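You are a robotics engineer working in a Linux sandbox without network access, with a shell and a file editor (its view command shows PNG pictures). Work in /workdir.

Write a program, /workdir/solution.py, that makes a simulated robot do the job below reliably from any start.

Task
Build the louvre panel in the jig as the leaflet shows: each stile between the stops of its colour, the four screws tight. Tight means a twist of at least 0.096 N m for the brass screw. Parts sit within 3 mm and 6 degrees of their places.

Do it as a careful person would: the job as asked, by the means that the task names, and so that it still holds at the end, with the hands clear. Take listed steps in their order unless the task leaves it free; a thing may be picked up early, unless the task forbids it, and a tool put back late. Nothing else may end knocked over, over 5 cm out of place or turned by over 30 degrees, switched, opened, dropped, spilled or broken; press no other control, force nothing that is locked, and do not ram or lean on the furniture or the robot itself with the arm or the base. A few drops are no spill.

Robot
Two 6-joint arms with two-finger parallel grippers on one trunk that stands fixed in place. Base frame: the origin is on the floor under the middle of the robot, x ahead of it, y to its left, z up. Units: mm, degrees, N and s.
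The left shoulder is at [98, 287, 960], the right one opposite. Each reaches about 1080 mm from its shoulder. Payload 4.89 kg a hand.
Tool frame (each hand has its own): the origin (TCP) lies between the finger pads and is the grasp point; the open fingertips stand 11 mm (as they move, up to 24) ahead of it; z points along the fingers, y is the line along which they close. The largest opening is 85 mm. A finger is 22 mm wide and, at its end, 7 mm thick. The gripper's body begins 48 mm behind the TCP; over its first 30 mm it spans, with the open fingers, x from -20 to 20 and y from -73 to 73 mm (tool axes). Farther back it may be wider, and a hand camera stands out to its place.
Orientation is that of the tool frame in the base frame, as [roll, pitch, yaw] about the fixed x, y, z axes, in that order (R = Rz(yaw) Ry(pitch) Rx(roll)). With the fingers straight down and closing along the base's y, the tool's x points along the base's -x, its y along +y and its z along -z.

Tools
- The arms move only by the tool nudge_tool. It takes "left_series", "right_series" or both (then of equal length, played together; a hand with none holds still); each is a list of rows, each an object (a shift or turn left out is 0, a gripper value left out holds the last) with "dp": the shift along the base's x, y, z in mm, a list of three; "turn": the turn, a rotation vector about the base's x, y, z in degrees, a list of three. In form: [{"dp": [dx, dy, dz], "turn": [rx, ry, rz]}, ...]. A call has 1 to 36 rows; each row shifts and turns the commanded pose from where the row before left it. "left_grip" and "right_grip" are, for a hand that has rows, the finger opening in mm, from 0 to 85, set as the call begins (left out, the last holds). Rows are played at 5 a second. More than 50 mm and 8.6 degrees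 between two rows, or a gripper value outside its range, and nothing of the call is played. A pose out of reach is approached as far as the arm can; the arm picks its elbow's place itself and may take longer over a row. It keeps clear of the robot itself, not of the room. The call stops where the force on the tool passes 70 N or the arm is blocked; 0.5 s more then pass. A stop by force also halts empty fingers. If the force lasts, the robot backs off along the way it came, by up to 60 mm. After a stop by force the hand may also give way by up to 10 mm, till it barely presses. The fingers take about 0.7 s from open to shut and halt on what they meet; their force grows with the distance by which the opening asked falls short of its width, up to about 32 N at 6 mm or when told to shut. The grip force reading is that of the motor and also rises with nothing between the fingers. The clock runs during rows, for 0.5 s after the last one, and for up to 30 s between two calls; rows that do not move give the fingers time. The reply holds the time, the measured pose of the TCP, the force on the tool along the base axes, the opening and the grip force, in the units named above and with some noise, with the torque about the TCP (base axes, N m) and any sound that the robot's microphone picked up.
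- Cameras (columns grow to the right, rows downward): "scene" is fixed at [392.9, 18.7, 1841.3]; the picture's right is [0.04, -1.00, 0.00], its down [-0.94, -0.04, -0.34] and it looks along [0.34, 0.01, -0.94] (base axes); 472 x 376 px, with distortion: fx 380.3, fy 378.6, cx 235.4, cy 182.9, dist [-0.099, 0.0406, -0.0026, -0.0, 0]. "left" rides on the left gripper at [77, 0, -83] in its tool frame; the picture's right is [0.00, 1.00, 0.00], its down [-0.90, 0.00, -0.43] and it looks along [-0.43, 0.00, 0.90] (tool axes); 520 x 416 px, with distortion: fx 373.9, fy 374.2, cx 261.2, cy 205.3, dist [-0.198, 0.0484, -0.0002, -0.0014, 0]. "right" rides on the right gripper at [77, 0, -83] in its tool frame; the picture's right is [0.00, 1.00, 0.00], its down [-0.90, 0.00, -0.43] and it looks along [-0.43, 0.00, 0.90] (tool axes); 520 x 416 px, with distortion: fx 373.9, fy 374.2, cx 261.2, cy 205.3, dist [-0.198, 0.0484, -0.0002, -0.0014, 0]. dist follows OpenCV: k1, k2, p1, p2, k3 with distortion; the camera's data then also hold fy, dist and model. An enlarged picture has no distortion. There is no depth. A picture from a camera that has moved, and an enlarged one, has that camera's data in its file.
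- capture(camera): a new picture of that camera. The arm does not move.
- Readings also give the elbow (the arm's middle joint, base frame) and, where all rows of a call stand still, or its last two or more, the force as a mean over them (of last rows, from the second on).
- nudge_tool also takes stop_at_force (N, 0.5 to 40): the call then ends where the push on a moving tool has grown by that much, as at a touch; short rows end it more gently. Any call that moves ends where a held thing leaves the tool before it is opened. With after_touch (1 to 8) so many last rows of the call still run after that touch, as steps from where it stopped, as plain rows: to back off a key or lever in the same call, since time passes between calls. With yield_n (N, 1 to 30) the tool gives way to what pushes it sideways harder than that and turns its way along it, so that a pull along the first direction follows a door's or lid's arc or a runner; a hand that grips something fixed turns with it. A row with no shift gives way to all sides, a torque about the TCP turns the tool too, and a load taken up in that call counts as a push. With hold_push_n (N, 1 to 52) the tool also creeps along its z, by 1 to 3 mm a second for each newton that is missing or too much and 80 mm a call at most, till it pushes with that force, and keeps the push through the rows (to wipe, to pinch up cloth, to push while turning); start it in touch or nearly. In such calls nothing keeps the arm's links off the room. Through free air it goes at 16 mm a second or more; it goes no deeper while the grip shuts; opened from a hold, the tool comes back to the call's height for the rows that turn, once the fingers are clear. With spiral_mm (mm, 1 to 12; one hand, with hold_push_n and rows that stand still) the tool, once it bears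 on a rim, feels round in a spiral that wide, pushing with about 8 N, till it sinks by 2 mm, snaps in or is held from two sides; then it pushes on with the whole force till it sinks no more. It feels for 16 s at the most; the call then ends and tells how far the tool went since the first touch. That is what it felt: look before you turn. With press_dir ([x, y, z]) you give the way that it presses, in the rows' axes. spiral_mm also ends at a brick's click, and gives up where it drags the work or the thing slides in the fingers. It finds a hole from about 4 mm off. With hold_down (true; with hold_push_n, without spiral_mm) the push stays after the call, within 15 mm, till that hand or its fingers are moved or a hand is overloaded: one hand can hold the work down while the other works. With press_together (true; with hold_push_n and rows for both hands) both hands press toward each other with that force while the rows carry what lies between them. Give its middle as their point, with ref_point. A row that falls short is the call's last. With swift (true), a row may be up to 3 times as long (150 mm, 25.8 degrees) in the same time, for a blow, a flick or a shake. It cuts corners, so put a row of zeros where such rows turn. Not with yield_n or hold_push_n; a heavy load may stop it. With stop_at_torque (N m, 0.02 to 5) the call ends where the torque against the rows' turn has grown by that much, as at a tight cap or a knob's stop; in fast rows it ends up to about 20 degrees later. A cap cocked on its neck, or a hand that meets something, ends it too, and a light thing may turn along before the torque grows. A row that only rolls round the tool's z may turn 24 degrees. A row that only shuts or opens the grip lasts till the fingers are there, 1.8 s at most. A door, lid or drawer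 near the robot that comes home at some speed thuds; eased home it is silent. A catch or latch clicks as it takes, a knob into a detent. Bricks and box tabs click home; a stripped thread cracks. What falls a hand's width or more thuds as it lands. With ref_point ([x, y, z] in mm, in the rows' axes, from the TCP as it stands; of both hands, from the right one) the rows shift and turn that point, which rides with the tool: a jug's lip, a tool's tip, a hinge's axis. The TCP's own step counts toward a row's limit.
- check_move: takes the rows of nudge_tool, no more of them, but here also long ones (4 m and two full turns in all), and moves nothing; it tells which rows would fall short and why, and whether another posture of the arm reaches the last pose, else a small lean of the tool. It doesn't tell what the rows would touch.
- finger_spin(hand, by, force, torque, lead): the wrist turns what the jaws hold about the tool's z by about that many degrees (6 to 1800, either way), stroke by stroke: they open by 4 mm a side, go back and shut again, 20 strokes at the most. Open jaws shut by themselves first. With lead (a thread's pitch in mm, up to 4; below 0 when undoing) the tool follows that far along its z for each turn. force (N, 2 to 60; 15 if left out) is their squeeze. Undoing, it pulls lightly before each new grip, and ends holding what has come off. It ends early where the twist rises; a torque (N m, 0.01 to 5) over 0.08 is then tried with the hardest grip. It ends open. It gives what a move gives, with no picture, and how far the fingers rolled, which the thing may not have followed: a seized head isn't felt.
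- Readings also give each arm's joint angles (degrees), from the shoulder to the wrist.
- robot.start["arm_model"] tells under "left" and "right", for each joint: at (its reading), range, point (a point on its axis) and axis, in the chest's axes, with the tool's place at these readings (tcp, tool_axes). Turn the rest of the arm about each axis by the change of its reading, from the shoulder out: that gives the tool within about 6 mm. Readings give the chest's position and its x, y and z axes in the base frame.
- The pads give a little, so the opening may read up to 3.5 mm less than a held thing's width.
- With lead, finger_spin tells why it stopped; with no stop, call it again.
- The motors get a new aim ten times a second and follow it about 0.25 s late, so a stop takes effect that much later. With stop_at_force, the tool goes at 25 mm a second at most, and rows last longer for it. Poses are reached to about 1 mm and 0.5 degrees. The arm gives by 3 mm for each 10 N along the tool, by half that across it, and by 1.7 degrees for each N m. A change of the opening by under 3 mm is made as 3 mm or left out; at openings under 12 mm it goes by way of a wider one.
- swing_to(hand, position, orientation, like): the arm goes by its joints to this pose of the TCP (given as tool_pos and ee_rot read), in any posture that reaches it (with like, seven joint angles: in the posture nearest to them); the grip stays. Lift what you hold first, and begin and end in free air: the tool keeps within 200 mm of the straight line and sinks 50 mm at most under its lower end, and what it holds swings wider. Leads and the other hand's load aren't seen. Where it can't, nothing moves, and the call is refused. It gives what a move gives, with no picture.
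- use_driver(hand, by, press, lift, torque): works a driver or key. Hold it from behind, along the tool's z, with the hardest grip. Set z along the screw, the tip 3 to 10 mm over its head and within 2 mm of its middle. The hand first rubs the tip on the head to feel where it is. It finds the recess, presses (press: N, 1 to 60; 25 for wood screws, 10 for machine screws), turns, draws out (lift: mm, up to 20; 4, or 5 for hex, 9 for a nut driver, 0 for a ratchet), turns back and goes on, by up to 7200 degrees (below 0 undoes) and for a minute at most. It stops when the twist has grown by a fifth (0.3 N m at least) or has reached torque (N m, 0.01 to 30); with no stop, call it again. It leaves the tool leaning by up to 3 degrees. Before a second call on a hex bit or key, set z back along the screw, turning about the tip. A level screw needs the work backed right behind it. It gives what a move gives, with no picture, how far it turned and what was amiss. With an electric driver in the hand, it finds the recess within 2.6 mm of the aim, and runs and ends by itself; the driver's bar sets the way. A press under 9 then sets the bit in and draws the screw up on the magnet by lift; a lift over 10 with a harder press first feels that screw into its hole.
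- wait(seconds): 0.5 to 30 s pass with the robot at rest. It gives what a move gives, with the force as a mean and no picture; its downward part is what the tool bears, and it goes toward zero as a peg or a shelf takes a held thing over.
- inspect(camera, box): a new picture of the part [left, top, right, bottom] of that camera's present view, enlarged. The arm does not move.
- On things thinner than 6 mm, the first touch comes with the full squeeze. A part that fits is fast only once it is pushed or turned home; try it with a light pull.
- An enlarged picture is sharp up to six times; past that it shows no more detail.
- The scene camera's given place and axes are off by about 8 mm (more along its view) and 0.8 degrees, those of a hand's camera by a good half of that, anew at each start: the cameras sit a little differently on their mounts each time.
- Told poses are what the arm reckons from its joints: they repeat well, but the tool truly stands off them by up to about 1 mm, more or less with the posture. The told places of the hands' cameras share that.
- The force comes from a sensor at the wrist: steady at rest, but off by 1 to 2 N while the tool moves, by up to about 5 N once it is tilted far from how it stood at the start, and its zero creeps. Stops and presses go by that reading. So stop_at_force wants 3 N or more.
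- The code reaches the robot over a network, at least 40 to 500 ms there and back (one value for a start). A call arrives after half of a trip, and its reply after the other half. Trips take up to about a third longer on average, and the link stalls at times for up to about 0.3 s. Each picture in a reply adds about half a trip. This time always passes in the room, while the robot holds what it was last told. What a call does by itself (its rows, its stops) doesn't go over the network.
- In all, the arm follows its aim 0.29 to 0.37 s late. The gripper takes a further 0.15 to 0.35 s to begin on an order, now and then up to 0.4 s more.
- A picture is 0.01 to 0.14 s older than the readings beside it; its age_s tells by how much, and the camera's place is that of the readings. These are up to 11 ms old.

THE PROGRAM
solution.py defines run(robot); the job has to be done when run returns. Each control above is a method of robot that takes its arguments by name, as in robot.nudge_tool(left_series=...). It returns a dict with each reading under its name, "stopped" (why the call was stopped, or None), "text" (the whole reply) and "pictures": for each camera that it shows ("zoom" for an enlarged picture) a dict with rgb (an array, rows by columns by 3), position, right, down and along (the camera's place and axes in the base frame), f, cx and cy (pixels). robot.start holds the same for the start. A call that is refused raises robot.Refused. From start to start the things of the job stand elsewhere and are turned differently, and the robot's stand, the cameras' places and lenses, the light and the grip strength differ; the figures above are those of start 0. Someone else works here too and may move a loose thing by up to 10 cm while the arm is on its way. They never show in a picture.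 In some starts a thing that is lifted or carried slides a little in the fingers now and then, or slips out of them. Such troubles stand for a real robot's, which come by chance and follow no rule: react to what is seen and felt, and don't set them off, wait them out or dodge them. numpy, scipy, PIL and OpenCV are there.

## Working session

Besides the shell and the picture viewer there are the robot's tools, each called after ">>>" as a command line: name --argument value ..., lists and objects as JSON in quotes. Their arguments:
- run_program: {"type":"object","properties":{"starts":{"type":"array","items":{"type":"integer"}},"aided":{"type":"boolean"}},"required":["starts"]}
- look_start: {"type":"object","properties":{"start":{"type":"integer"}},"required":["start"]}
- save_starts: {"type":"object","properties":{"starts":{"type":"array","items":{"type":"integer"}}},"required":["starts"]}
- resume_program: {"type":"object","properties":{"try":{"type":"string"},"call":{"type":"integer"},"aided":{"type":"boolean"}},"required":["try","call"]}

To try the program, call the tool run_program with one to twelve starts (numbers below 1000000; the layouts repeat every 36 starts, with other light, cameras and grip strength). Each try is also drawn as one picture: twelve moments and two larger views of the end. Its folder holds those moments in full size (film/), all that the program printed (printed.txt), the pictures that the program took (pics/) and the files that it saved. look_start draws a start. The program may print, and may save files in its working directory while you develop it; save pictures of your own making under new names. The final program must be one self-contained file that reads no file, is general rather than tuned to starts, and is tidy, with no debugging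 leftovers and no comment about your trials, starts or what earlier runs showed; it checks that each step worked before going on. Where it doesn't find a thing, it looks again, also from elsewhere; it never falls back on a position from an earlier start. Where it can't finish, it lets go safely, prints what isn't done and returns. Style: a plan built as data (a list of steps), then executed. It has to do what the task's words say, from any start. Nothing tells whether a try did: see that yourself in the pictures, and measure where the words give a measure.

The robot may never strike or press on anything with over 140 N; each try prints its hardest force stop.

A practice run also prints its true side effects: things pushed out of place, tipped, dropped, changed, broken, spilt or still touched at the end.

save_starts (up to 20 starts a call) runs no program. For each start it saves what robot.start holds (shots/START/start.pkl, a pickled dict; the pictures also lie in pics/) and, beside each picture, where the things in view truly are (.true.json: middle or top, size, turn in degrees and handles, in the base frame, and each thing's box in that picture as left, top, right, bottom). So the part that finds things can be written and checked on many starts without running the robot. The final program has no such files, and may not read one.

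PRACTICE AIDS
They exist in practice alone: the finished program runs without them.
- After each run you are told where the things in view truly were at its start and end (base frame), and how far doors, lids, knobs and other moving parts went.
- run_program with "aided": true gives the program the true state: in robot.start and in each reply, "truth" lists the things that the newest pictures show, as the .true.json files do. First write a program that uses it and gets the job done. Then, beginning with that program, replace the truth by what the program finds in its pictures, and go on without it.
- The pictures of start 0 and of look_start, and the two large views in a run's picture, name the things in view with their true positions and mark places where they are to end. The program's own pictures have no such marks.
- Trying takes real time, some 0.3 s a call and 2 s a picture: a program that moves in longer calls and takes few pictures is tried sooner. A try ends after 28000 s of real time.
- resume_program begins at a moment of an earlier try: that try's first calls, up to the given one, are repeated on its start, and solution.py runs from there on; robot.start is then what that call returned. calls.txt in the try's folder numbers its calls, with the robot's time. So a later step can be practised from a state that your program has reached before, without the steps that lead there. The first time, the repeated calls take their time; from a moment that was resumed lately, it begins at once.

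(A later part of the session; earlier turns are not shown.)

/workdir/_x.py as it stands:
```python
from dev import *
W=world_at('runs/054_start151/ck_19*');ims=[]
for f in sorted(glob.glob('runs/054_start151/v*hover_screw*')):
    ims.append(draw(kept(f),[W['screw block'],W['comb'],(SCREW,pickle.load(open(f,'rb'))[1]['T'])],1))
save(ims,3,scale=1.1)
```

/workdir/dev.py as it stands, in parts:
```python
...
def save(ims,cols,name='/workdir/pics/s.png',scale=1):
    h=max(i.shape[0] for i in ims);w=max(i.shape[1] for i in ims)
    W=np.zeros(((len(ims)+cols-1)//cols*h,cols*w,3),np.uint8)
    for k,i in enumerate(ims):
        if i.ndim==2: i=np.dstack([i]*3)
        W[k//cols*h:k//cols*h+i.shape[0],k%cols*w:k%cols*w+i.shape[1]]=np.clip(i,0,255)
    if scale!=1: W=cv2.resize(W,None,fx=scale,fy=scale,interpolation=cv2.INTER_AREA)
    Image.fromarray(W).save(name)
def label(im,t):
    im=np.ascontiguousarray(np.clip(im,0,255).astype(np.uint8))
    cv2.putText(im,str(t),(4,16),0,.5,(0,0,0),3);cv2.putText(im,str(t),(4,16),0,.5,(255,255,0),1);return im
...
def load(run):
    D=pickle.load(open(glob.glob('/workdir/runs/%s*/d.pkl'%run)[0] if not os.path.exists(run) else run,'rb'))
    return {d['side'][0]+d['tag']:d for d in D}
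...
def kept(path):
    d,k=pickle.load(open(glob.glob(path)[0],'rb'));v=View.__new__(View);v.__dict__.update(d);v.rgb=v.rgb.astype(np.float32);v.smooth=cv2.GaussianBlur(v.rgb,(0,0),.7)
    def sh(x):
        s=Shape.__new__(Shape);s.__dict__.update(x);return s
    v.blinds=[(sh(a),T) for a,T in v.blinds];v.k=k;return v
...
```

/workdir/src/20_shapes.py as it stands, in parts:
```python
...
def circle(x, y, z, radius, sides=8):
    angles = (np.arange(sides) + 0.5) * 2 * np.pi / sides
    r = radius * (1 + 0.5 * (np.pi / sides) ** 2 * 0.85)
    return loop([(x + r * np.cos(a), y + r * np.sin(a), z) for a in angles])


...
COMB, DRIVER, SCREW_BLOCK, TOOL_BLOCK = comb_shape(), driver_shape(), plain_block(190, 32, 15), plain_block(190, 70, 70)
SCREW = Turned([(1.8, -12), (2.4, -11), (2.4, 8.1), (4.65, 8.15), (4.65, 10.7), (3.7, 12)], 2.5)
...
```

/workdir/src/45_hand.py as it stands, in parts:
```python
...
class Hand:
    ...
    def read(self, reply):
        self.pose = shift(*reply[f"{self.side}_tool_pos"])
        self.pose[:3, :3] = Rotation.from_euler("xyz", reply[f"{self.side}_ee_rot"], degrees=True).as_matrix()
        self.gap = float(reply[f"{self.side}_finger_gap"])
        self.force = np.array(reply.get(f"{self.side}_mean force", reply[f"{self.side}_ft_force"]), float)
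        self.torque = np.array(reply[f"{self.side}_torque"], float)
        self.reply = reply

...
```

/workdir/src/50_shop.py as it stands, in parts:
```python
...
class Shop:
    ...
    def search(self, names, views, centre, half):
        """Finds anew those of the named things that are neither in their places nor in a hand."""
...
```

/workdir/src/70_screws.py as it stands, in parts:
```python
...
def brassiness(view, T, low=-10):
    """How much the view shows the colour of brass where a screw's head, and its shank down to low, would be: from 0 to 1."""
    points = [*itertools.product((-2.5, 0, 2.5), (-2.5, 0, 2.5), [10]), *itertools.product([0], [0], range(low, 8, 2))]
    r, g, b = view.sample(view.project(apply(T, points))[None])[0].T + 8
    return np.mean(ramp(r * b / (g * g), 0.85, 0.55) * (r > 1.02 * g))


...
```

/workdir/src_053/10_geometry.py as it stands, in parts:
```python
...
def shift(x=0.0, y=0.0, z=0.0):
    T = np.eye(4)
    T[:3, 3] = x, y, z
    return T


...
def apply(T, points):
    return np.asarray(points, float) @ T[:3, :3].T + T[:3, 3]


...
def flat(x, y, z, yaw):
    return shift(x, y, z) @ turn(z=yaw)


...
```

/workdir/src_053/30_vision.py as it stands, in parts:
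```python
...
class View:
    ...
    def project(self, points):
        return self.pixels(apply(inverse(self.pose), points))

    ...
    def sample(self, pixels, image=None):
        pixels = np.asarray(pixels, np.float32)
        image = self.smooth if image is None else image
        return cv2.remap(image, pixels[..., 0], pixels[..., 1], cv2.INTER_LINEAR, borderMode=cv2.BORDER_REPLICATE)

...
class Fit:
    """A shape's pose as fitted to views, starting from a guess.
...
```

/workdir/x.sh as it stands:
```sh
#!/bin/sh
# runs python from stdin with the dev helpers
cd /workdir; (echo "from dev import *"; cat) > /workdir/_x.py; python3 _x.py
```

```bash
cd /workdir && sed -n 60,140p dev.py; cat devlib.py; cat > /tmp/blk.py <<'E'
import re
rows=[]
for d in sorted(glob.glob('runs/048_*')+glob.glob('runs/053_*')+glob.glob('runs/057_*')+glob.glob('runs/035_*')):
    log=open(d+'/printed.txt').read()
    for f in sorted(glob.glob(d+'/v*_block_*.pkl')):
        n=int(os.path.basename(f)[1:5])
        m=re.search(r'\[%d \d+\] refit screw block \S+ \S+ <\[([^\]]*)\] r\[([^\]]*)\]'%n,log)
        if not m: continue
        p=np.array(m.group(1).split(),float);r=np.array(m.group(2).split(),float)
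        rows.append((f,flat(*p,r[2])))
print(len(rows))
pickle.dump(rows,open('/tmp/blk.pkl','wb'))
E
./x.sh < /tmp/blk.py
```

```text
        for c in(3,2,1,1):
            w=W/(1+((F-J@d)/c)**2);N=J.T@(J*w[:,None])+np.diag(sig**-2);d=np.linalg.solve(N,J.T@(w*F)-cur/sig**2)
        p+=d[:n];T=nudged(T,d[n:n+6]);dc+=d[n+6:].reshape(ns,6)
    sd=np.sqrt(np.diag(np.linalg.inv(N)))
    print(' '.join('%s=%.2f(%.2f)'%x for x in zip(names,p,sd)),'| pose',T[:3,3],round(yaw_of(T),2),'res',np.median(abs(F-J@d)).round(2))
    return dict(zip(names,p)),T
def load(run):
    D=pickle.load(open(glob.glob('/workdir/runs/%s*/d.pkl'%run)[0] if not os.path.exists(run) else run,'rb'))
    return {d['side'][0]+d['tag']:d for d in D}
def mkview(d,mount=np.eye(4),tint=(1,1,1)):
    return View(d['pic'],d['gap'],mount,tint)
RUNS={0:'009_start0',**{s:'010_start%d'%s for s in(9,21,22,24,32,33)}}
def setup(s):
    D=load(RUNS[s]);C=pickle.load(open('/workdir/cal.pkl','rb'));V={}
    for h in'rl':
        m,J=C[s,h];t=tint_from(mkview(D[h+'c0'],m),J)
        V.update({k:mkview(d,m,t) for k,d in D.items() if k[0]==h})
    return D,V,C[s,'r'][1]
def kept(path):
    d,k=pickle.load(open(glob.glob(path)[0],'rb'));v=View.__new__(View);v.__dict__.update(d);v.rgb=v.rgb.astype(np.float32);v.smooth=cv2.GaussianBlur(v.rgb,(0,0),.7)
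    def sh(x):
        s=Shape.__new__(Shape);s.__dict__.update(x);return s
    v.blinds=[(sh(a),T) for a,T in v.blinds];v.k=k;return v
def note(*a): print(*a)
def keep(*a,**k): pass
def pic(path):
    path=glob.glob(path)[0];j=json.load(open(path[:-4]+'.json'));j['rgb']=np.array(Image.open(path).convert('RGB'));return j
def ck(path): return pickle.load(open(glob.glob(path)[0],'rb'))
def world_at(path):
    d=ck(path);W={}
    for k,T in d['poses'].items():
        v=d['shapes'][k]
        if isinstance(v,str): s=eval(v)
        else: s=Shape.__new__(Shape);s.__dict__.update(v)
        W[k]=(s,T)
    return W
def note(*a):
    print(*[('<%s r%s>'%(x[:3,3].round(1),Rotation.from_matrix(x[:3,:3]).as_euler('xyz',degrees=True).round(1)) if isinstance(x,np.ndarray) and x.shape==(4,4) else '%.2f'%x if isinstance(x,(float,np.floating)) else x) for x in a])
def views_of(run,ckn,side,a,b,gap=85):
    h=ck('runs/%s/ck_%02d.pkl'%(run,ckn))['hands'][side]
    fs=[f for f in sorted(glob.glob('runs/%s/pics/*_%s.png'%(run,side))) if a<=int(os.path.basename(f).split('_')[0])<=b]
    return [View(pic(f),gap,h['mount'],h['tint']) for f in fs]
def views_of(run,ckn,side,a,b,gap=85):
    "hand pictures between two call numbers (full runs only)"
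    h=ck('runs/%s/ck_%02d.pkl'%(run,ckn))['hands'][side]
    calls=[int(l.split()[0]) for l in open('runs/%s/calls.txt'%run) if 'capture' in l]
    fs=sorted(f for f in glob.glob('runs/%s/pics/*.png'%run) if not os.path.basename(f).startswith('000'))
    fs=fs[-len(calls):]
    return [View(pic(f),gap,h['mount'],h['tint']) for c,f in zip(calls,fs) if a<=c<=b and side in f]


import pickle,time,traceback,os
np.set_printoptions(precision=2,suppress=True,linewidth=200)
CALLS=[0];CLOCK=[0];LOG=[]
class Spy:
    def __init__(s,r): s._r=r;s.start=r.start;s.Refused=r.Refused;s.truth=r.start.get('truth')
    def __getattr__(s,n):
        f=getattr(s._r,n)
        def g(**k):
            r=f(**k);CALLS[0]+=1;CLOCK[0]=r.get('clock',CLOCK[0])
            if r.get('truth'): s.truth=r['truth']
            if n=='nudge_tool': open('replies.txt','a').write('[%d] %s | %s\n'%(CALLS[0],{a:(len(b) if 'series' in a else b) for a,b in k.items()},str(r.get('text')).replace('\n',' ; ')))
            for key in r:
                if 'sound' in key or 'heard' in key: note('SOUND',r[key])
            if r.get('stopped') and 'stop_at_force' not in k: note('STOP',n,r['stopped'])
            return r
        return g
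SPY=[]
def note(*a):
    if a[0]=='TROUBLE': SPY[0].capture(camera='scene')
    print('[%d %.0f]'%(CALLS[0],CLOCK[0]),*[pp(x) for x in a])
def pp(x):
    if isinstance(x,np.ndarray) and x.shape==(4,4): return '<%s r%s>'%(x[:3,3].round(1),Rotation.from_matrix(x[:3,:3]).as_euler('xyz',degrees=True).round(1))
    if isinstance(x,(float,np.floating)): return '%.2f'%x
    return x
def keep(tag,view,**k):
    v=View.__new__(View);v.__dict__.update(view.__dict__);v.rgb=np.clip(view.rgb,0,255).astype(np.uint8);v.smooth=None
    v.blinds=[(s.__dict__,T) for s,T in view.blinds]
    pickle.dump((v.__dict__,k),open('v%04d_%s_%d.pkl'%(CALLS[0],tag.replace(' ','_'),len(LOG)),'wb'));LOG.append(0)
def named(s):
    for k,v in [*globals().items(),*(('STILE["%s"]'%k,v) for k,v in STILE.items())]:
        if v is s: return k
    return s.__dict__
def unnamed(v):
    if isinstance(v,str): return eval(v)
    s=Shape.__new__(Shape);s.__dict__.update(v);return s
def checkpoint(job,tag):
    d=dict(calls=CALLS[0],poses=job.world.poses,lost=job.world.lost,shapes={k:named(v) for k,v in job.world.shapes.items()},
        hands={h.side:dict(mount=h.mount,tint=h.tint,aim=h.aim,jig=h.jig,held=h.held,pose=h.pose,gap=h.gap,load=h.load and (named(h.load[0]),h.load[1])) for h in(job.left,job.right)},
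        job={k:v for k,v in job.__dict__.items() if k not in('robot','world','left','right')})
    pickle.dump(d,open('ck_%s.pkl'%tag,'wb'))
def restore(job,path):
    d=pickle.load(open(path,'rb'));CALLS[0]=d['calls'];job.world.poses=d['poses'];job.world.lost=d.get('lost',{});job.jig_cleared=True
    for k,v in d['shapes'].items(): job.world.shapes[k]=unnamed(v)
    for h in(job.left,job.right):
        h.__dict__.update(d['hands'][h.side])
        if h.load: h.load=unnamed(h.load[0]),h.load[1]
    job.__dict__.update(d['job'])
def run(robot):
    SPY.append(Spy(robot));shop=Shop(SPY[0]);first=0;t0=time.process_time()
    global LAST
    if RESUMES:
        _,path,first,LAST=min(RESUMES,key=lambda r:abs(r[0]-robot.start['clock']));restore(shop,path);note('resumed',path)
    if RESUME: restore(shop,RESUME[0]);first=RESUME[1]
    try:
        for number,step in list(enumerate(PLAN))[first:LAST]:
            if number in SKIP: continue
            STEP[0]=number;ok=attempt(shop,*step)
            if not ok:
                note('FAILED',number,step[0])
                if not GO_ON or number<5 or shop.left.held or shop.right.held: break
                shop.world.drop(step[2] if len(step)>2 else '')
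            shop.right.rest();checkpoint(shop,'%02d'%(number+1));note('DONE',number,step[0],'tries',shop.tries,'cpu',time.process_time()-t0)
        else: note('ALL DONE')
    except Exception: traceback.print_exc(file=__import__('sys').stdout)
    print(' '*3000)
STEP=[0];DROPS={};RNG=np.random.default_rng(1)
_play=Hand.play
def chaos_play(self,poses,grip=None,**k):
    "dev only: lets the load fall during a travel. DROPS: step -> list of (travel count with load, share of the way)"
    todo=DROPS.get(STEP[0])
    if todo and self.held and not k and sys._getframe(1).f_code.co_name=='travel' and len(poses)>3:
        n,share=todo[0]
        if n>0: todo[0]=(n-1,share)
        else:
            todo.pop(0);c=max(2,int(len(poses)*share));held=self.held
            if c>2: _play(self,poses[:c-2])
            self.held=None;_play(self,poses[c-2:c+1],self.gap+16);note('CHAOS drop',held,self.pose@self.load[1]);_play(self,[self.aim]*2);_play(self,[self.aim]*5,0);self.held=held
            self.mind_load();return True
    return _play(self,poses,grip,**k)
Hand.play=chaos_play
import sys
RESUMES=();RESUME=None;LAST=99;SKIP=();GO_ON=False
210
```

```bash
cd /workdir && cat > /tmp/blk2.py <<'E'
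rows=pickle.load(open('/tmp/blk.pkl','rb'))
out=[]
for f,B in rows:
    v=kept(f)
    for i,x in enumerate((-75,-25,25,75)):
        T=B@shift(x,0,16)
        fit=Fit(SCREW,T,[v],(1.5,1.5,0,1,1,0),[(SCREW_BLOCK,B)] if 'SCREW_BLOCK' in globals() else [])
        c=v.project(apply(T,(0,0,5))).round().astype(int)
        crop=cv2.getRectSubPix(v.rgb,(48,48),tuple(map(float,c)))
        out.append((f,i,fit.share,brassiness(v,fit.pose,0),brassiness(v,T,0),crop))
pickle.dump(out,open('/tmp/blk2.pkl','wb'))
A=np.array([o[2:5] for o in out])
H,_,_=np.histogram2d(A[:,0],A[:,2],bins=[np.linspace(0,1.001,11)]*2);print(H.astype(int))
sel=[o for o in out if '057_start209' in o[0]][:24]+[o for o in out if '057_start204' in o[0]][:12]
save([label(cv2.resize(o[5],None,fx=2.5,fy=2.5,interpolation=cv2.INTER_CUBIC),'%.2f %.2f'%(o[2],o[4])) for o in sel],12)
E
grep -n "SCREW\b\|BLOCK" src/20_shapes.py | head; ./x.sh < /tmp/blk2.py
```

```text
234:COMB, DRIVER, SCREW_BLOCK, TOOL_BLOCK = comb_shape(), driver_shape(), plain_block(190, 32, 15), plain_block(190, 70, 70)
235:SCREW = Turned([(1.8, -12), (2.4, -11), (2.4, 8.1), (4.65, 8.15), (4.65, 10.7), (3.7, 12)], 2.5)
[[ 2 10 14  1  0  0  0  0  0  0]
 [31 29 18  1  0  0  0  0  0  0]
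 [90 71 17  3  0  0  0  0  0  0]
 [96 58 12  1  0  0  2  0  0  0]
 [52 33  1  0  0  0  0  1  2  1]
 [10  4  2  0  0  0  0  1  5  5]
 [ 1  0  3  1  1  0  2  6  9  4]
 [ 0  0  0  1  0  0  0  7 22  7]
 [ 0  0  1  0  0  0  0 17 25  8]
 [ 0  0  0  0  0  0  6 31 61 54]]
```

View /workdir/pics/s.png

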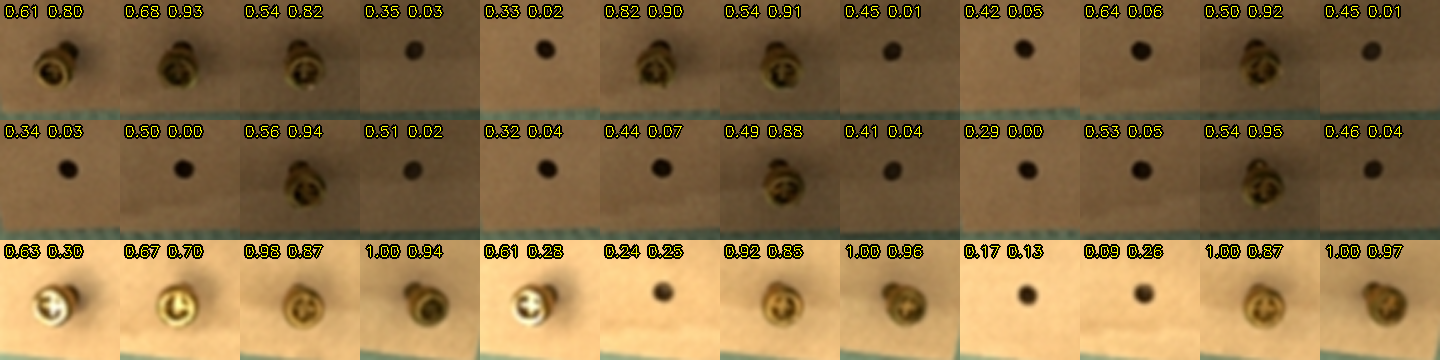

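```bash
cd /workdir && cat > /tmp/blk3.py <<'E'
rows=pickle.load(open('/tmp/blk.pkl','rb'));out=pickle.load(open('/tmp/blk2.pkl','rb'))
k=0;F=[]
for f,B in rows:
    v=kept(f)
    for i,x in enumerate((-75,-25,25,75)):
        T=B@shift(x,0,16)
        disc=[(a,b,11) for a in np.arange(-3,3.1,1) for b in np.arange(-3,3.1,1) if np.hypot(a,b)<3.7]
        ring=[e[0] for e in circle(0,0,-1,12)]
        c=v.sample(v.project(apply(T,disc))[None])[0]+8;w=np.median(v.sample(v.project(apply(T,ring))[None])[0],0)+8
        odd=np.mean(np.abs(np.log(c/w)).max(1)>0.2)
        F.append(odd);k+=1
F=np.array(F);A=np.array([o[2:5] for o in out])
print(np.histogram(F,np.linspace(0,1.001,21))[0])
S=A[:,0]+A[:,2]+F
print(np.histogram(S,np.linspace(0,3.001,31))[0])
idx=[i for i in np.argsort(S) if 0.85<S[i]<2.15]
print(len(idx))
save([label(cv2.resize(out[i][5],None,fx=3,fy=3,interpolation=cv2.INTER_CUBIC),'%.2f %.2f %.2f'%(A[i,0],A[i,2],F[i])) for i in idx[:40]],10)
E
./x.sh < /tmp/blk3.py
```

```text
[258 162  16   9  69  43   0   0   0   0   0   0   6   1   4   1   0   0   2 269]
[  0   5  36 107 156 125  78  34  15   0   1   0   0   0   0   1   5   3   0   0   2   1   0   7  20  36  54  55  58  41]
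17
```

View /workdir/pics/s.png

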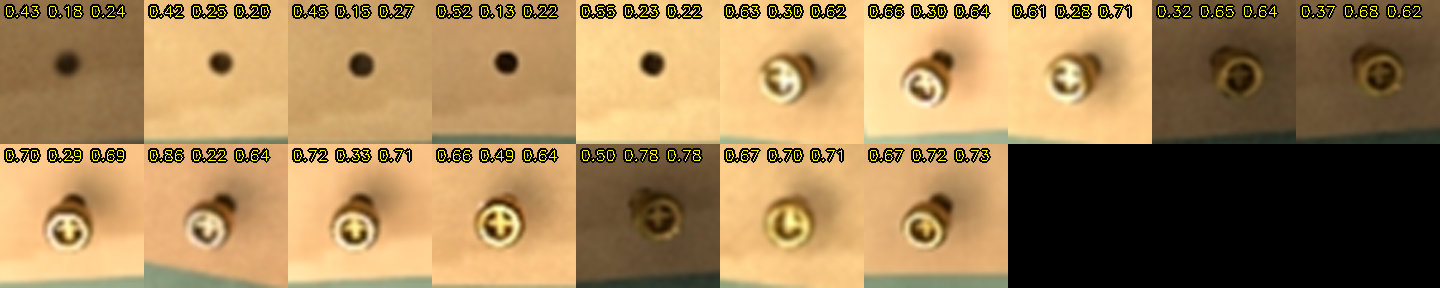

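```bash
cd /workdir && cat src/55_woodwork.py
```

```text
# ---------------------------------------------------------------- picking up and setting down

def grasp_pose(width, low, offset, tilt, flip):
    """The tool's pose in a part's frame: across its y, leaning along it, the pads' lowest corner at height low."""
    lean = np.radians(tilt)
    anchor = shift(offset, 0, low + 8 * np.cos(lean) + 11 * abs(np.sin(lean)))
    return anchor @ turn(z=flip) @ turn(y=-tilt) @ FINGERS_DOWN @ shift(z=8 - fingertip(width))


def bar_grasps(shape, T, depths, offsets, tilts, lean=0):
    """(cost, width, grasp) options across a bar that lies at this pose; the first depths and offsets are liked best."""
    R = upright(T)
    _, width, height = np.abs(shape.size @ R[:3, :3]).round()
    depths = [height - 0.9, height - 3] if height < 12 else depths
    return [(abs(tilt - lean) / 8 + abs(abs(offset) - abs(offsets[0])) / 12 + 2.5 * rank, width,
             R @ turn(z=flip) @ grasp_pose(width, height / 2 - depth, offset, tilt, 0))
            for rank, depth in enumerate(depths) for flip in (0, 180) for tilt in tilts for offset in offsets]


def choose_grasp(hand, name, options, seats, rise=60.0, T=None, limit=NO_WAY):
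    """Of (cost, width, grasp) options, the best one where the part is, or at T, and at some seat: (width, opening, grasp)."""
    best, T = (limit, None), hand.world.poses[name] if T is None else T
    skip, floor = (name,), T[2, 3] - 2 if kind_of(name).shape is SCREW else 0.0
    for width in sorted({option[1] for option in options}):
        costs, _, grasps = (np.array(part) for part in zip(*[option for option in options if option[1] == width]))
        if len(seats):
            costs = costs + np.min([hand.price(seat @ grasps, width + 4, skip, rise, floor) for seat in seats], 0)
        costs = costs + hand.world.qualms(T @ grasps)
        for spare, extra in ((10, 0.0), (5, 1.5)):
            total = costs + extra + hand.price(T @ grasps, width + spare, skip, rise, floor)
            if total.min() < best[0]:
                best = total.min(), (width, width + spare, grasps[total.argmin()])
    note("grasp", name, best[0], *(best[1] or ()))  # dev
    return best[1]


def way_out(tool):
    """The steepest way up between the pads of a tool at this pose."""
    across = tool[:3, 1]
    return unit((0, 0, 1.001) - across * across[2])


def between_pads(measured, grasp):
    """A load's pose in the tool frame: as measured, but square and midway between the pads."""
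    (x, _, z), (_, pitch, _) = difference(inverse(grasp), measured)
    return moved(inverse(grasp), (x, 0, z), (0, pitch, 0))


def take(hand, name, choice, slack, rise=60.0, touch=False):
    """Grips a thing as chosen, after a last look from above, and lifts it.

    With touch, the thing is small: the fingers feel for the bench first, and it may turn between them."""
    if choice is None:
        raise Trouble(f"there is no way to grip the {name}")
    world, (width, opening, grasp) = hand.world, choice
    up = way_out(world.poses[name] @ grasp)
    world.snags.append(world.poses[name] @ grasp)
    hand.travel(moved(world.poses[name] @ grasp, rise * up), opening)
    view = hand.look()
    keep("hover " + name, view, T=world.poses[name])  # dev
    if not world.refit(name, [view], slack):
        raise Trouble(f"the {name} does not show where it was")
    goal = world.poses[name] @ grasp
    hand.settle(moved(goal, np.round(rise * up)))
    if not hand.slide((4 * touch - rise) * up, 6.0) and touch:
        hand.slide((0, 0, -7), 3.0, 1.0)
    if distance(hand.pose, goal)[0] < 3.2:
        hand.grip(0)
    note("gripped", hand.gap, hand.force, np.r_[difference(goal, hand.pose)])  # dev
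    if not (3.0 if touch else width - 3.5) < hand.gap < width + 3.5:
        hand.grip(max(opening, hand.gap + 5))
        hand.line(moved(hand.aim, rise * up), 15)
        raise Trouble(f"the fingers did not close on the {name}")
    hand.held, hand.load = name, (world.shapes[name], between_pads(inverse(hand.pose) @ world.poses[name], grasp))
    world.drop(name)
    world.lost.pop(name, None)
    world.snags.pop()
    if hand.line(above(hand.aim, 15), 5) or hand.line(above(hand.aim, rise - 15), 15):
        raise Trouble(f"the {name} did not come up")


def fit_slid(hand, tool, views, slack):
    """The fit of a hand's load, with its tool at this pose. If need be, it is sought further down between the pads."""
    shape, held = hand.load
    best = Fit(shape, tool @ held, views, slack)
    if min(best.share, best.support) < 0.7:
        pinch, enough = tool @ shift(z=fingertip(hand.gap) - 5), best.share + best.support + 0.25
        for sag, swing in itertools.product(np.arange(5) * slack[2], (0, -8, 8, -16, 16)):
            T = moved(pinch, -sag * way_out(tool), swing * tool[:3, 1]) @ inverse(pinch) @ tool @ held
            fit = Fit(shape, T, views, slack)
            if fit.share + fit.support > enough:
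                best, enough = fit, fit.share + fit.support + 0.05
    return best


def check_load(hand, view, slack):
    """Brings the load's pose in the fingers up to date from a view of the hand's own camera."""
    shape, held = hand.load
    fit = fit_slid(hand, view.tool, [view], slack)
    keep("load " + hand.held, view, T=fit.pose)  # dev
    note("load", hand.gap, fit.share, fit.support, np.r_[difference(view.tool @ held, fit.pose)])  # dev
    if fit.share < 0.5:
        raise Trouble(f"the {hand.held} has shifted in the fingers")
    hand.load = shape, inverse(view.tool) @ fit.pose
    view.blinds[1] = shape, fit.pose


def best_seat(hand, seats, rise=60.0):
    """The number of the seat that the hand reaches best with its load."""
    prices = hand.price(np.array(seats) @ inverse(hand.load[1]), hand.gap + 4, rise=rise)
    if prices.min() >= NO_WAY:
        raise Trouble(f"the {hand.held} cannot be brought to its place as it is held")
    return prices.argmin()


def lower(hand, goal, mouth):
    """Lowers the load to the goal's height, most gently between the two heights of mouth. Tells how far short it stays.

    A part that is caught at one end turns in the fingers at a light push, so a twist ends the descent too."""
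    stages = (mouth[0], 6.0, 3.0), (mouth[1], 3.5, 0.5), (5, 6.0, 3.0), (-4, 6.0, 1.0)
    idle, before, short = hand.torque, np.inf, hand.pose[2, 3] - goal[2, 3]
    while 1.0 < short < before - 1.2 and np.linalg.norm(hand.torque - idle) < 0.25:
        height, force, step = next(stage for stage in stages if short > stage[0] + 2)
        met = hand.slide((0, 0, height - short), force, step)
        before, short = short, hand.pose[2, 3] - goal[2, 3]
        note("down", met, hand.force, hand.torque - idle, np.r_[difference(goal, hand.pose)])  # dev
    return short


def leave(hand, rise=60.0):
    """Lets go of the load where it stands, and draws the fingers off it."""
    shape, held = hand.load
    hand.world.put(hand.held, shape, hand.pose @ held)
    hand.release(hand.gap + 6)
    hand.line(moved(hand.aim, rise * way_out(hand.aim)), 15)


def set_down(hand, rests):
    """Sets the load down gently at the first of these poses that it can be brought to."""
    hand.travel_to_any(shift(z=60) @ np.array(rests[:6]) @ inverse(hand.load[1]))
    if not hand.slide((0, 0, -52), 4.0):
        hand.slide((0, 0, -14), 3.0, 1.0)
    note("set down", hand.held, hand.force, hand.pose @ hand.load[1])  # dev
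    leave(hand)


def pass_on(giver, width, grasp):
    """The other hand takes the giver's load with this grasp, and the giver draws back."""
    taker, (shape, held) = giver.other, giver.load
    T = giver.pose @ held
    goal = T @ grasp
    taker.travel(goal @ shift(z=-36), width + 15)
    taker.settle(goal @ shift(z=-36))
    if not taker.slide(goal[:3, 3] - taker.pose[:3, 3], 4.0):
        taker.settle(goal)
        taker.grip(0)
    note("taken over", taker.gap, taker.force, taker.torque, np.r_[difference(goal, taker.pose)])  # dev
    if abs(taker.gap - width) > 3:
        taker.grip(width + 15)
        taker.line(taker.aim @ shift(z=-36))
        raise Trouble(f"the {taker.side} hand did not get the {giver.held}")
    taker.held, taker.load = giver.held, (shape, between_pads(inverse(taker.pose) @ T, grasp))
    giver.release(round(giver.gap) + 15)
    giver.line(giver.aim @ shift(z=-60), 20)


# ---------------------------------------------------------------- stiles, rails and beads

GRIP_SLACK = (1.5, 3, 1, 0.3, 0.3, 1)
LOAD_SLACK = (6, 0.4, 5, 0.4, 6, 0.4)
SEARCH = [(0, 0), (-1, 0), (1, 0), (0, 1), (0, -1), (0, 0), (-2, 0), (2, 0)]  # the shifts tried where a part does not go in
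WIDE_SEARCH = [*SEARCH, (1, 1), (-1, -1), (1, -1), (-1, 1), (0, 2), (0, -2)]


def woodwork_grasps(shape, T, depths=(25, 18, 12)):
    return bar_grasps(shape, T, depths, np.array([0, -1, 1, -2, 2, -3, 3]) * 0.08 * shape.size[0], range(-40, 41, 8))


def rests_for(shop, shape, T):
    """Poses on free spots for a bar, with the face up that is uppermost at this pose."""
    R = upright(T)
    length, width, height = np.abs(shape.size @ R[:3, :3])
    rests = [spot @ flat(0, 0, height / 2, yaw) @ inverse(R) for spot in shop.free_spots(length, width) for yaw in (0, 180)]
    if not rests:
        raise Trouble("there is no room to lay the part down")
    return np.array(rests)


def lay_aside(shop, hand, name, seats=()):
    """Lays a part on a free spot, if possible on one from where it can be brought to one of the seats."""
    shape = kind_of(name).shape
    T = FINGERS_DOWN @ hand.load[1] if hand.held else shop.world.poses[name]
    rests = rests_for(shop, shape, T)
    if not hand.held:
        take(hand, name, choose_grasp(hand, name, woodwork_grasps(shape, T, (18, 12)), ()), GRIP_SLACK)
    prices = hand.price(rests @ inverse(hand.load[1]), hand.gap + 6) + np.linspace(0, 3, len(rests))
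    rests = rests[np.argsort(prices)[:np.sum(prices < NO_WAY)]]
    if len(seats):
        options = woodwork_grasps(shape, np.eye(4), (18,))
        tried = rests[::max(1, len(rests) // 60)][:40]
        rests = [*itertools.islice((T for T in tried if choose_grasp(hand, name, options, seats, T=T)), 3), *rests]
    set_down(hand, rests)


def turn_over(shop, name):
    """Gives a bar that lies on its side or its back a quarter turn: the left hand takes it by its other faces and lays it down."""
    left, right, world, shape = shop.left, shop.right, shop.world, kind_of(name).shape
    R = upright(world.poses[name])
    options = bar_grasps(shape, world.poses[name], (18, 12), (-25, 25, -35, 35, -15, 15), range(-40, 41, 8))
    take(right, name, choose_grasp(right, name, options, ()), GRIP_SLACK)
    pinch, width = apply(inverse(right.load[1]), (0, 0, 15))[0], abs(shape.size @ R[:3, 2])
    options = [(right.jig @ flat(-20, 0, 90, yaw) @ inverse(R @ turn(x=roll / 2)),
                R @ turn(x=roll) @ grasp_pose(width, 0, pinch - np.copysign(60, pinch), 0, flip))
               for roll in (-90, 90) if (R @ turn(x=roll))[2, 2] > -0.5 for yaw in range(0, 360, 15) for flip in (0, 180)]
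    places, grasps = (np.array(part) for part in zip(*options))
    costs = right.price(places @ inverse(right.load[1]), 70.0) + left.price(places @ grasps, 70.0) + (places @ grasps)[:, 0, 0]
    note("TURN", costs.min(), places[costs.argmin()], grasps[costs.argmin()])  # dev
    right.travel(places[costs.argmin()] @ inverse(right.load[1]))
    check_load(right, right.look(), LOAD_SLACK)
    pass_on(right, width, grasps[costs.argmin()])
    shop.park(right)
    lay_aside(shop, left, name)
    world.lost[name] = world.poses[name]
    shop.park(left)


def pick_woodwork(shop, name, seats):
    hand = shop.right
    for _ in range(5):
        T = shop.locate(hand, name, shop.survey_woodwork)
        if upright(T)[2, 2] < 0.5:
            turn_over(shop, name)
            continue
        choice = choose_grasp(hand, name, woodwork_grasps(kind_of(name).shape, T), seats)
        if choice is not None:
            return take(hand, name, choice, GRIP_SLACK)
        lay_aside(shop, hand, name, seats)
    raise Trouble(f"the {name} does not come to lie where it can be taken")


def clear_jig(shop):
    """Looks for the woodwork, and moves what lies on the jig to the bench."""
    hand, world = shop.right, shop.world
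    if hand.held:
        lay_aside(shop, hand, hand.held)
    overview = shop.survey_woodwork()
    for name in WOODWORK:
        if name not in world.poses:
            shop.hunt(hand, name, overview)
    for name in WOODWORK:
        if np.all(np.abs(apply(inverse(hand.jig) @ world.poses[name], world.shapes[name].skin)[:, :2]) < (118, 150), 1).any():
            shop.locate(hand, name, shop.survey_woodwork)
            lay_aside(shop, hand, name)
    shop.jig_cleared = True


def between_stiles(shop, y, z):
    """The pose midway between the stiles as they lie, at y along the panel and z over the plate."""
    near, far = (apply(shop.world.poses[name], (x, 5, 0))[:2] for name, x in (("red stile", -y), ("blue stile", y)))
    return flat(*(near + far) / 2, PLATE + z, np.degrees(np.arctan2(*(far - near)[::-1])))


def stile_seats(shop, side):
    return [shop.right.jig @ flat(90 * side, 0, 18, 90 * side)]


def rail_seats(shop, side):
    return [between_stiles(shop, 120 * side, 18) @ turn(z=flip) for flip in (0, 180)]


def bead_seats(shop, side):
    return [shop.world.poses["blue stile" if side > 0 else "red stile"] @ shift(z=22)]


def view_panel(shop, y=0.0, stiles=True):
    """Looks down on the panel at y and, unless told not to, brings the stiles' poses up to date."""
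    view = shop.right.look_at(shop.spot(0, y, 30), 300)
    keep("panel", view)  # dev
    for name in sorted(shop.seated & {"red stile", "blue stile"}) if stiles else ():
        shop.world.refit(name, [view], (2, 1, 2, 0.2, 0.2, 0.5))
    return view


def panel_offset(shop, view):
    """How far off its known place the panel shows from here. What the hand holds shows just as far off."""
    world, offsets = shop.world, [(np.inf, np.zeros(3))]
    for name in ("red stile", "blue stile"):
        fit = Fit(world.shapes[name], world.poses[name], [view], (2, 1.5, 2, 0.3, 0.3, 0.2), world.things(skip=(name,)))
        note("offset", name, fit.share, fit.spread, difference(world.poses[name], fit.pose)[0])  # dev
        if fit.share > 0.6:
            offsets.append((fit.spread[0], difference(world.poses[name], fit.pose)[0]))
    return shift(*min(offsets, key=lambda offset: offset[0])[1])


def snug_down(hand, goal, out, mouth):
    """Lowers a stile or a bead a little inboard, then brings it against the jig's outer stops. Tells how far short it stays."""
    hand.settle(above(moved(goal, -2 * out), hand.pose[2, 3] - goal[2, 3]))
    short = lower(hand, goal, mouth)
    if short > 4.5:
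        return short
    hand.line(above(hand.aim, 2), 2)
    hand.slide(5 * out, 3.0, 0.5)
    note("against", hand.force, np.r_[difference(goal, hand.pose)])  # dev
    return lower(hand, goal, mouth)


def miss_of(T, seat, reach):
    """How far a part's two ends, so far from its middle, are off their places."""
    ends = [(-reach, 0, 0), (reach, 0, 0)]
    return apply(T, ends) - apply(seat, ends)


def fit_woodwork(shop, name, seats_of, side):
    hand, world = shop.right, shop.world
    for holder in (hand, shop.left):
        if holder.held:
            shop.park(holder.other)
            lay_aside(shop, holder, name, seats_of(shop, side) if holder is hand else ())
    shop.park(shop.left)
    pick_woodwork(shop, name, seats_of(shop, side))
    way = best_seat(hand, seats_of(shop, side))
    seat = seats_of(shop, side)[way]
    along, out = seat[:3, 0], -seat[:3, 1]
    for dx, dy in SEARCH:
        hand.travel(above(seat @ inverse(hand.load[1]), 62))
        view = hand.look()
        check_load(hand, view, LOAD_SLACK)
        best_seat(hand, [seat])
        if seats_of is rail_seats:
            goal = panel_offset(shop, view) @ seat @ shift(dx, dy) @ inverse(hand.load[1])
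            hand.settle(above(goal, 62))
            short = lower(hand, goal, (39, 28))
        else:
            goal = seat @ shift(1.5 * dx - shop.misses.get(name, 0.0), dy) @ inverse(hand.load[1])
            short = snug_down(hand, goal, out, (46, 38) if seats_of is stile_seats else (11, 4))
        if short < 2.2:
            break
        hand.line(above(hand.aim, 62 - short), 10)
    else:
        raise Trouble(f"the {name} does not go down into its place")
    leave(hand)
    view = view_panel(shop, stiles=seats_of is not bead_seats)
    if not world.refit(name, [view], (4, 3, 2, 0.5, 1, 1.5)):
        raise Trouble(f"the {name} is not to be seen in its place")
    miss = miss_of(world.poses[name], seats_of(shop, side)[way], HOLE_X)
    note("MISS", name, miss.ravel())  # dev
    allowed = 1.5 + 0.15 * shop.tries if seats_of is bead_seats else 2.3
    if abs(miss.mean(0) @ along) > allowed or np.abs(miss).max() > 2.5:
        shop.misses[name] = shop.misses.get(name, 0.0) + np.clip(0.7 * miss.mean(0) @ along, -1, 1)
        raise Trouble(f"the {name} is not quite in its place")
    shop.seated.add(name)
```

```bash
cd /workdir && echo STANDS; grep -h STANDS runs/05[37]_*/printed.txt | awk '{printf "%s/%s ", $6,$7}' | tr ' ' '\n' | sort -t/ -k2 -n | awk 'NR<=45{printf "%s ",$0}'; echo; echo refit; grep -h "refit screw [0-9]" runs/05[37]_*/printed.txt runs/048_*/printed.txt| awk '{print $6"/"$7}' | sort -n | awk 'NR<=40{printf "%s ",$0}'; echo; echo load;  grep -h "] load [789]\." runs/05[37]_*/printed.txt runs/048_*/printed.txt| awk '{print $5}' | sort -n | awk 'NR<=30{printf "%s ",$0}'; echo; cat src/50_shop.py; cat src/40_arms.py | sed -n 55,108p
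```

```text
STANDS
0.04/0.00 0.15/0.00 0.16/0.00 0.17/0.00 0.19/0.00 0.22/0.00 0.23/0.00 0.24/0.00 0.25/0.00 0.27/0.00 0.27/0.00 0.28/0.00 0.28/0.00 0.30/0.00 0.34/0.00 0.35/0.00 0.36/0.00 0.40/0.00 0.43/0.00 0.46/0.00 0.15/0.08 0.19/0.08 0.57/0.72 0.78/0.75 0.80/0.78 0.63/0.79 0.74/0.81 0.92/0.82 0.96/0.84 0.32/0.85 0.57/0.85 0.59/0.85 0.95/0.86 0.90/0.87 0.45/0.88 0.71/0.88 0.69/0.89 0.54/0.91 0.71/0.91 0.77/0.91 0.62/0.92 0.86/0.92 0.87/0.92 0.89/0.92 0.92/0.92 
refit
0.29/0.28 0.53/0.42 0.55/0.41 0.60/0.48 0.65/0.59 0.68/0.62 0.71/0.68 0.74/0.29 0.74/0.70 0.75/0.66 0.75/0.66 0.76/0.69 0.76/0.75 0.77/0.74 0.78/0.65 0.78/0.70 0.78/0.76 0.78/0.76 0.79/0.70 0.79/0.75 0.80/0.52 0.82/0.74 0.83/0.77 0.83/0.78 0.84/0.78 0.85/0.80 0.86/0.57 0.86/0.81 0.87/0.73 0.87/0.77 0.87/0.83 0.88/0.64 0.88/0.68 0.88/0.69 0.88/0.84 0.89/0.71 0.89/0.78 0.89/0.83 0.89/0.83 0.89/0.85 
load
0.70 0.75 0.75 0.79 0.80 0.82 0.83 0.85 0.86 0.87 0.87 0.88 0.89 0.89 0.90 0.90 0.91 0.92 0.92 0.92 0.92 0.93 0.93 0.93 0.93 0.93 0.93 0.93 0.94 0.94 


# ---------------------------------------------------------------- getting to know the bench

WOODWORK = ["red stile", "blue stile", "rail 1", "rail 2", "bead 1", "bead 2"]
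SLATS = [f"slat {k}" for k in range(1, 7)]
RIGHT_SIDE = [(20, -20), (20, -290), (20, -540)]  # the spots that show the jig and the bench to its right
GLANCES = [(0, 0), (70, 90), (-70, -90), (-70, 110), (90, -70)]  # where a search looks instead, try by try


class Shop:
    """The two hands and what they know of the bench."""

    def __init__(self, robot):
        self.robot, self.world = robot, World()
        self.left, self.right = Hand(robot, "left", self.world), Hand(robot, "right", self.world)
        self.left.other, self.right.other = self.right, self.left
        self.seated = set()  # the names of the parts that are in their places
        self.misses = {}  # how far a part was off its place the last time
        self.jig_cleared = False  # whether the jig's plate may serve to lay a part on for a while
        self.block_in_use = True  # whether screws are left in the screw block
        self.driver_yaw = 0.0  # how the driver was turned in its block
        self.tries = 0  # how often the present step has failed

    def spot(self, x, y, z=0.0):
        """A point given in the jig's frame."""
        return apply(self.right.jig, (x, y, z))

    def park(self, hand):
        hand.travel(shift(520, 400 * SIDE[hand.side], 1080) @ FINGERS_DOWN, None if hand.load else 85.0)

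    def set_up(self):
        """Finds the jig and calibrates both hand cameras on it."""
        world = self.world
        world.put("unknown", block((700, 1500), (-900, 900), (BENCH, BENCH + 260)), np.eye(4))
        self.park(self.left)
        for centre in ((800, 0), (800, -200), (800, 150), (700, 0)):
            share, jig, _ = find_jig(self.right.look_at((*centre, PLATE), 420), centre)
            if share > 0.6:
                break
        else:
            raise Trouble("the jig is not to be seen")
        self.right.jig = jig
        world.put("unknown", block((-250, 600), (-900, 900), (0, 55)), jig)
        world.put("jig", JIG, jig)
        world.put("wall", block((-900, 700), (670, 900), (-800, 1000)), jig)
        world.put("leaflet", block((150, 500), (-330, 330), (0, 260)), jig)
        world.put("tools", block((-150, 200), (430, 620), (0, 220)), jig)
        for hand in (self.right, self.left):
            self.calibrate(hand)
            self.park(hand)
        world.put("jig", JIG, self.right.jig)
        world.drop("unknown")
        views = [self.left.look_at(self.spot(120, 250), 400), self.right.look_at(self.spot(120, -130), 400)]
        (score, foot), = Plan(views, 0, self.spot(250, 0), (200, 450)).scan(LEAFLET_FOOT, range(-40, 41, 2), 1)
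        note("leaflet", score, foot)  # dev
        if score > 0.6:
            world.put("leaflet", block((-3, 150), (-216, 216), (0, 335)), foot @ turn(y=35))

    def calibrate(self, hand):
        jig, pictures, hand.tint = self.right.jig, [], np.ones(3)
        for x, y, yaw, far, gap in ((0, 0, 0, 350, 85), (-20, 110, -60, 260, 35), (-20, -110, -60, 260, 55),
                                    (-20, -110, 60, 260, 20), (-20, 110, 60, 260, 45)):
            pictures.append(hand.look_at(apply(jig, (x, y, 10)), far, yaw, grip=gap))
        _, jig, along = fit_jig(pictures[0], jig)
        for view in pictures:
            view.pose = view.told @ shift(z=along)
        hand.mount, hand.jig, quality = calibrate(pictures, jig)
        note("calibrated", hand.side, hand.mount, hand.jig, quality)  # dev
        if quality < 0.75:
            raise Trouble(f"the {hand.side} camera does not agree with the jig")
        hand.tint = tint_from(pictures[0], hand.jig)

    def overview(self, hand, spots, far=420):
        """Views of these spots of the bench; each new try looks from a little elsewhere."""
        self.park(hand.other)
        dx, dy = GLANCES[self.tries % len(GLANCES)]
        views = [hand.look_at(self.spot(x + dx, min(y + dy, 480)), far) for x, y in spots]
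        [keep("survey", view) for view in views]  # dev
        return views

    def search(self, names, views, centre, half):
        """Finds anew those of the named things that are neither in their places nor in a hand."""
        world = self.world
        loose = [name for name in names if name not in {*self.seated, self.left.held, self.right.held}]
        last = {name: world.poses.pop(name, world.lost.get(name)) for name in loose if name in {*world.poses, *world.lost}}
        for kind, group in itertools.groupby(loose, kind_of):
            group, others = list(group), world.on_bench()
            found = kind.search(views, self.spot(*centre), half, others, len(group), [last[n] for n in group if n in last])
            moves = [[min(distance(last[name], T)[0], 150) if name in last else 150 + rank for T in found]
                     for rank, name in enumerate(group)]
            for row, column in zip(*linear_sum_assignment(moves)):
                world.put(group[row], kind.shape, found[column])
                note("found", group[row], found[column])  # dev
        world.lost.update({name: T for name, T in last.items() if name not in world.poses})

    def survey_woodwork(self):
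        views = self.overview(self.right, RIGHT_SIDE)
        self.search(WOODWORK, views, (40, -260), (300, 500))
        return views

    def survey_supplies(self):
        """Finds what stands to the left of the jig: the drivers in their block, the slats, the screw block."""
        world = self.world
        views = self.overview(self.left, [(0, 290), (90, 460)])
        if self.left.held != "driver":
            views.append(self.left.look_at(self.spot(60, 500, 200), 300, tilt=25))
            self.search(["driver"], views, (50, 480), (240, 200))
        if "driver" in world.poses:
            top = world.poses["driver"]
            guesses = [flat(*top[:2, 3], BENCH, yaw_of(top) + yaw) @ shift(-HOLDER) for yaw in (0, 180)]
            fit = max((Fit(TOOL_BLOCK, T, views, (5, 5, 0, 0, 0, 12), [(DRIVER, top)]) for T in guesses), key=lambda fit: fit.share)
            note("tool block", fit.share, fit.pose)  # dev
            if fit.share > 0.55:
                world.drop("tools")
                world.put("tool block", TOOL_BLOCK, fit.pose)
                world.put("hand driver", block((-17, 17), (-17, 17), (70, 197)), fit.pose @ shift(-HOLDER))
        self.search([*SLATS, "comb", "screw block"], views, (50, 390), (330, 240))
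        if "comb" not in world.poses and all(name in world.poses and name not in self.seated for name in SLATS):
            middle = np.mean([world.poses[name][:2, 3] for name in SLATS], 0)
            world.put("comb", COMB, flat(*middle, BENCH, yaw_of(world.poses[SLATS[0]]) + 90))
        return views

    def hunt(self, hand, name, overview):
        """Finds a part that may have fallen and lie anyhow: where it was last, else where its colour shows."""
        world, shape = self.world, kind_of(name).shape
        hue, family = ("white", SLATS) if name in SLATS else ("brown", WOODWORK)
        last = [T for T in (world.poses.pop(name, None), world.lost.get(name)) if T is not None]
        alike = [(world.shapes[other], world.poses[other]) for other in family if other in world.poses]
        plan = Plan(overview, 20, self.spot(20, 200 * SIDE[hand.side]), (240, 460), 4.0, alike)
        patches = plan.scan(outline(hue, 130, 12, 16), range(0, 180, 10), 2, 100.0)
        searched = []
        for T in [*last, *(T for score, T in patches if score > 0.2)]:
            centre = np.r_[T[:2, 3], BENCH + 30]
            if all(np.linalg.norm(centre - spot) > 70 for spot in searched):
                searched.append(centre)
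                views = [hand.look_at(centre, 340, heading(hand.side, centre) + yaw, 24) for yaw in (-50, 0, 50)]
                pose = find_fallen(shape, hue, views, centre, world.on_bench(), alike)
                [keep("hunt " + name, view, T=pose, centre=centre, world=dict(world.poses)) for view in views]  # dev
                note("HUNT", name, centre, pose)  # dev
                if pose is not None:
                    world.lost[name] = pose
                    return world.put(name, shape, pose)
        raise Trouble(f"the {name} is not to be seen")

    def locate(self, hand, name, survey):
        """The pose of a loose part, from a close look at it."""
        world, kind = self.world, kind_of(name)
        if self.tries or name not in world.poses:
            overview = survey()
            if name not in world.poses or name in world.lost or self.tries > 2:
                self.hunt(hand, name, overview)
        T = world.poses[name]
        yaw = (yaw_of(T) + 90 * (1 + (name in WOODWORK))) % 180 - 90
        view = hand.look_at(T[:3, 3], 260, yaw, 15, (0, 180, -180, -30, 30, -60, 60, -90, 90))
        keep("pre " + name, view, T=T)  # dev
        if not world.refit(name, [view], kind.slack):
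            raise Trouble(f"the {name} is not where it was")
        T = world.poses[name]
        if kind.shape in (BEAD, SLAT) and T[2, 2] < 0:
            T = T @ turn(x=180)
        world.poses[name] = bead_way_round(T, view) if kind.shape is BEAD else T
        return world.poses[name]

    def free_spots(self, length, width):
        """Poses where a bar of this size has room, the handiest first: on the jig's plate, else on the bench."""
        jig = self.right.jig
        patch = np.array([*itertools.product(np.linspace(-0.5, 0.5, 24) * (length + 16), np.linspace(-0.5, 0.5, 6) * (width + 26), [0])])

        def roomy(spots):
            room = gaps_to(spread_out(shift(z=9) @ spots, patch), np.zeros(len(patch)), self.world.on_bench())
            order = np.argsort(np.abs(spots[:, 0, 3] - jig[0, 3] + 10) / 40 - np.minimum(room, 9))
            return spots[order][room[order] > 1]

        spots = roomy(np.array([jig @ flat(x, y, 0, 90) for x in (0, -20, 20, 40) for y in (0, -20)]))
        if self.jig_cleared and len(spots):
            return spots
        plan = Plan(self.overview(self.right, RIGHT_SIDE), 0, self.spot(20, -300), (320, 480), 3.0)
        spots = np.array([jig @ flat(x, y, BENCH - PLATE, yaw)
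                          for x in range(-140, 201, 17) for y in range(-600, -190, 17) for yaw in range(0, 180, 15)])
        return roomy(spots[plan.at("green", spread_out(spots, patch)).mean(1) > 0.93])
    m, up = SIDE[side], np.array([0.0, 0.0, 1.0])
    q = np.radians(np.reshape(joints, (-1, 6))).T[:, :, None]
    out, across = arm_plane(-m * q[0, :, 0])
    bend, dip = q[1] + q[2], q[1] + q[2] - q[3]
    elbow = shoulder(side) + UPPER_ARM * (np.sin(q[1]) * out + np.cos(q[1]) * up) - m * 7 * across
    knuckle = elbow + FOREARM * (np.sin(bend) * out + np.cos(bend) * up)
    axis = np.cos(dip) * out - np.sin(dip) * up
    corner = knuckle - m * (SIDESTEP - 7) * across
    wrist = corner + WRIST * axis
    z = np.sin(q[4]) * np.cross(across, axis) - m * np.cos(q[4]) * across
    x = -np.cos(q[5]) * axis - m * np.sin(q[5]) * np.cross(axis, z)
    poses = np.tile(np.eye(4), (len(z), 1, 1))
    poses[:, :3] = np.stack([x, np.cross(z, x), z, wrist + HAND * z], 2)
    links = [(elbow, knuckle, 17), (knuckle - m * 60 * across, corner, 4), (corner - 20 * axis, wrist, 6)]
    drum = [knuckle + k * across + 48 * (np.cos(a) * out + np.sin(a) * up) for k in (-39, 0, 39) for a in np.arange(14) * np.pi / 7]
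    return poses, np.stack([a + (b - a) * k for a, b, n in links for k in np.linspace(0, 1, n)] + drum, 1)


ARM_RADII = np.r_[62, 60, 55, 48, np.full(12, 42.0), 55, np.full(10, 43.0), np.full(42, 19.0)]


def hand_balls(gap):
    """Balls (x, y, z, radius) that cover the hand at this opening, in the tool frame."""
    tip, half = fingertip(gap), gap / 2
    balls = [(0, 0, z, 44) for z in range(-135, -271, -27)]
    balls += [(28 * np.cos(a), 28 * np.sin(a), -108, 15) for a in np.arange(8) * np.pi / 4]
    balls += [(-45, 0, -95, 19), (-45, 0, -114, 19), (83, 0, -101, 27), (55, 0, -120, 14)]
    for s in (-1, 1):
        balls += [(x, s * (half + 3.75), tip - 3.75 - 7 * k, 3.75) for x in (-7.25, 0, 7.25) for k in range(5)]
        balls += [(x, s * (half + y), tip - back, 4) for x in (-3, 3) for y, back in ((6, 14), (9, 22), (10, 30))]
        balls += [(x, s * (half + y), tip - 1.5, 1.5) for x in (-9.7, 9.7) for y in (1.3, 5.7)]
        balls += [(0, s * (half + 9), tip - 45, 9)]
        balls += [(x, s * y, z, 8) for x in (-13, 13) for y, z in np.linspace((half + 8, tip - 44.5), (13 + gap / 12, -68), 5)]
        knee, hip = np.array([half + 27, tip - 50]), np.array([53 + 0.14 * gap, -62 - 0.3 * gap])
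        balls += [(x, s * y, z, 11) for x in (-5, 5) for y, z in np.linspace(knee, hip, 4)]
        balls += [(0, s * 14, -68, 21), (0, s * 30, -80, 21)]
    return np.array(balls, float)


def gaps_to(points, radii, things, floor=0.0):
    """For each row of balls, the least gap to those boxes of these (shape, pose) pairs that rise above a floor."""
    least = np.full(len(points), 99.0)
    low, high = points.min(1) - radii.max(), points.max(1) + radii.max()
    for shape, T in things:
        corners = apply(T, list(itertools.product(*zip(shape.low.min(0), shape.high.max(0)))))
        rows = np.all((low < corners.max(0) + 40) & (high > corners.min(0) - 40), 1)
        if rows.any():
            local = apply(inverse(T), points[rows]).astype(np.float32)
            for middle, half in zip(np.float32(shape.high + shape.low) / 2, np.float32(shape.high - shape.low) / 2):
                if T[2] @ (*middle, 1) + np.abs(T[2, :3]) @ half > floor:
                    beyond = np.abs(local - middle) - half
                    gap = np.linalg.norm(np.maximum(beyond, 0), axis=2) + np.minimum(beyond.max(2), 0) - radii
                    least[rows] = np.minimum(least[rows], gap.min(1))
    return least
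```

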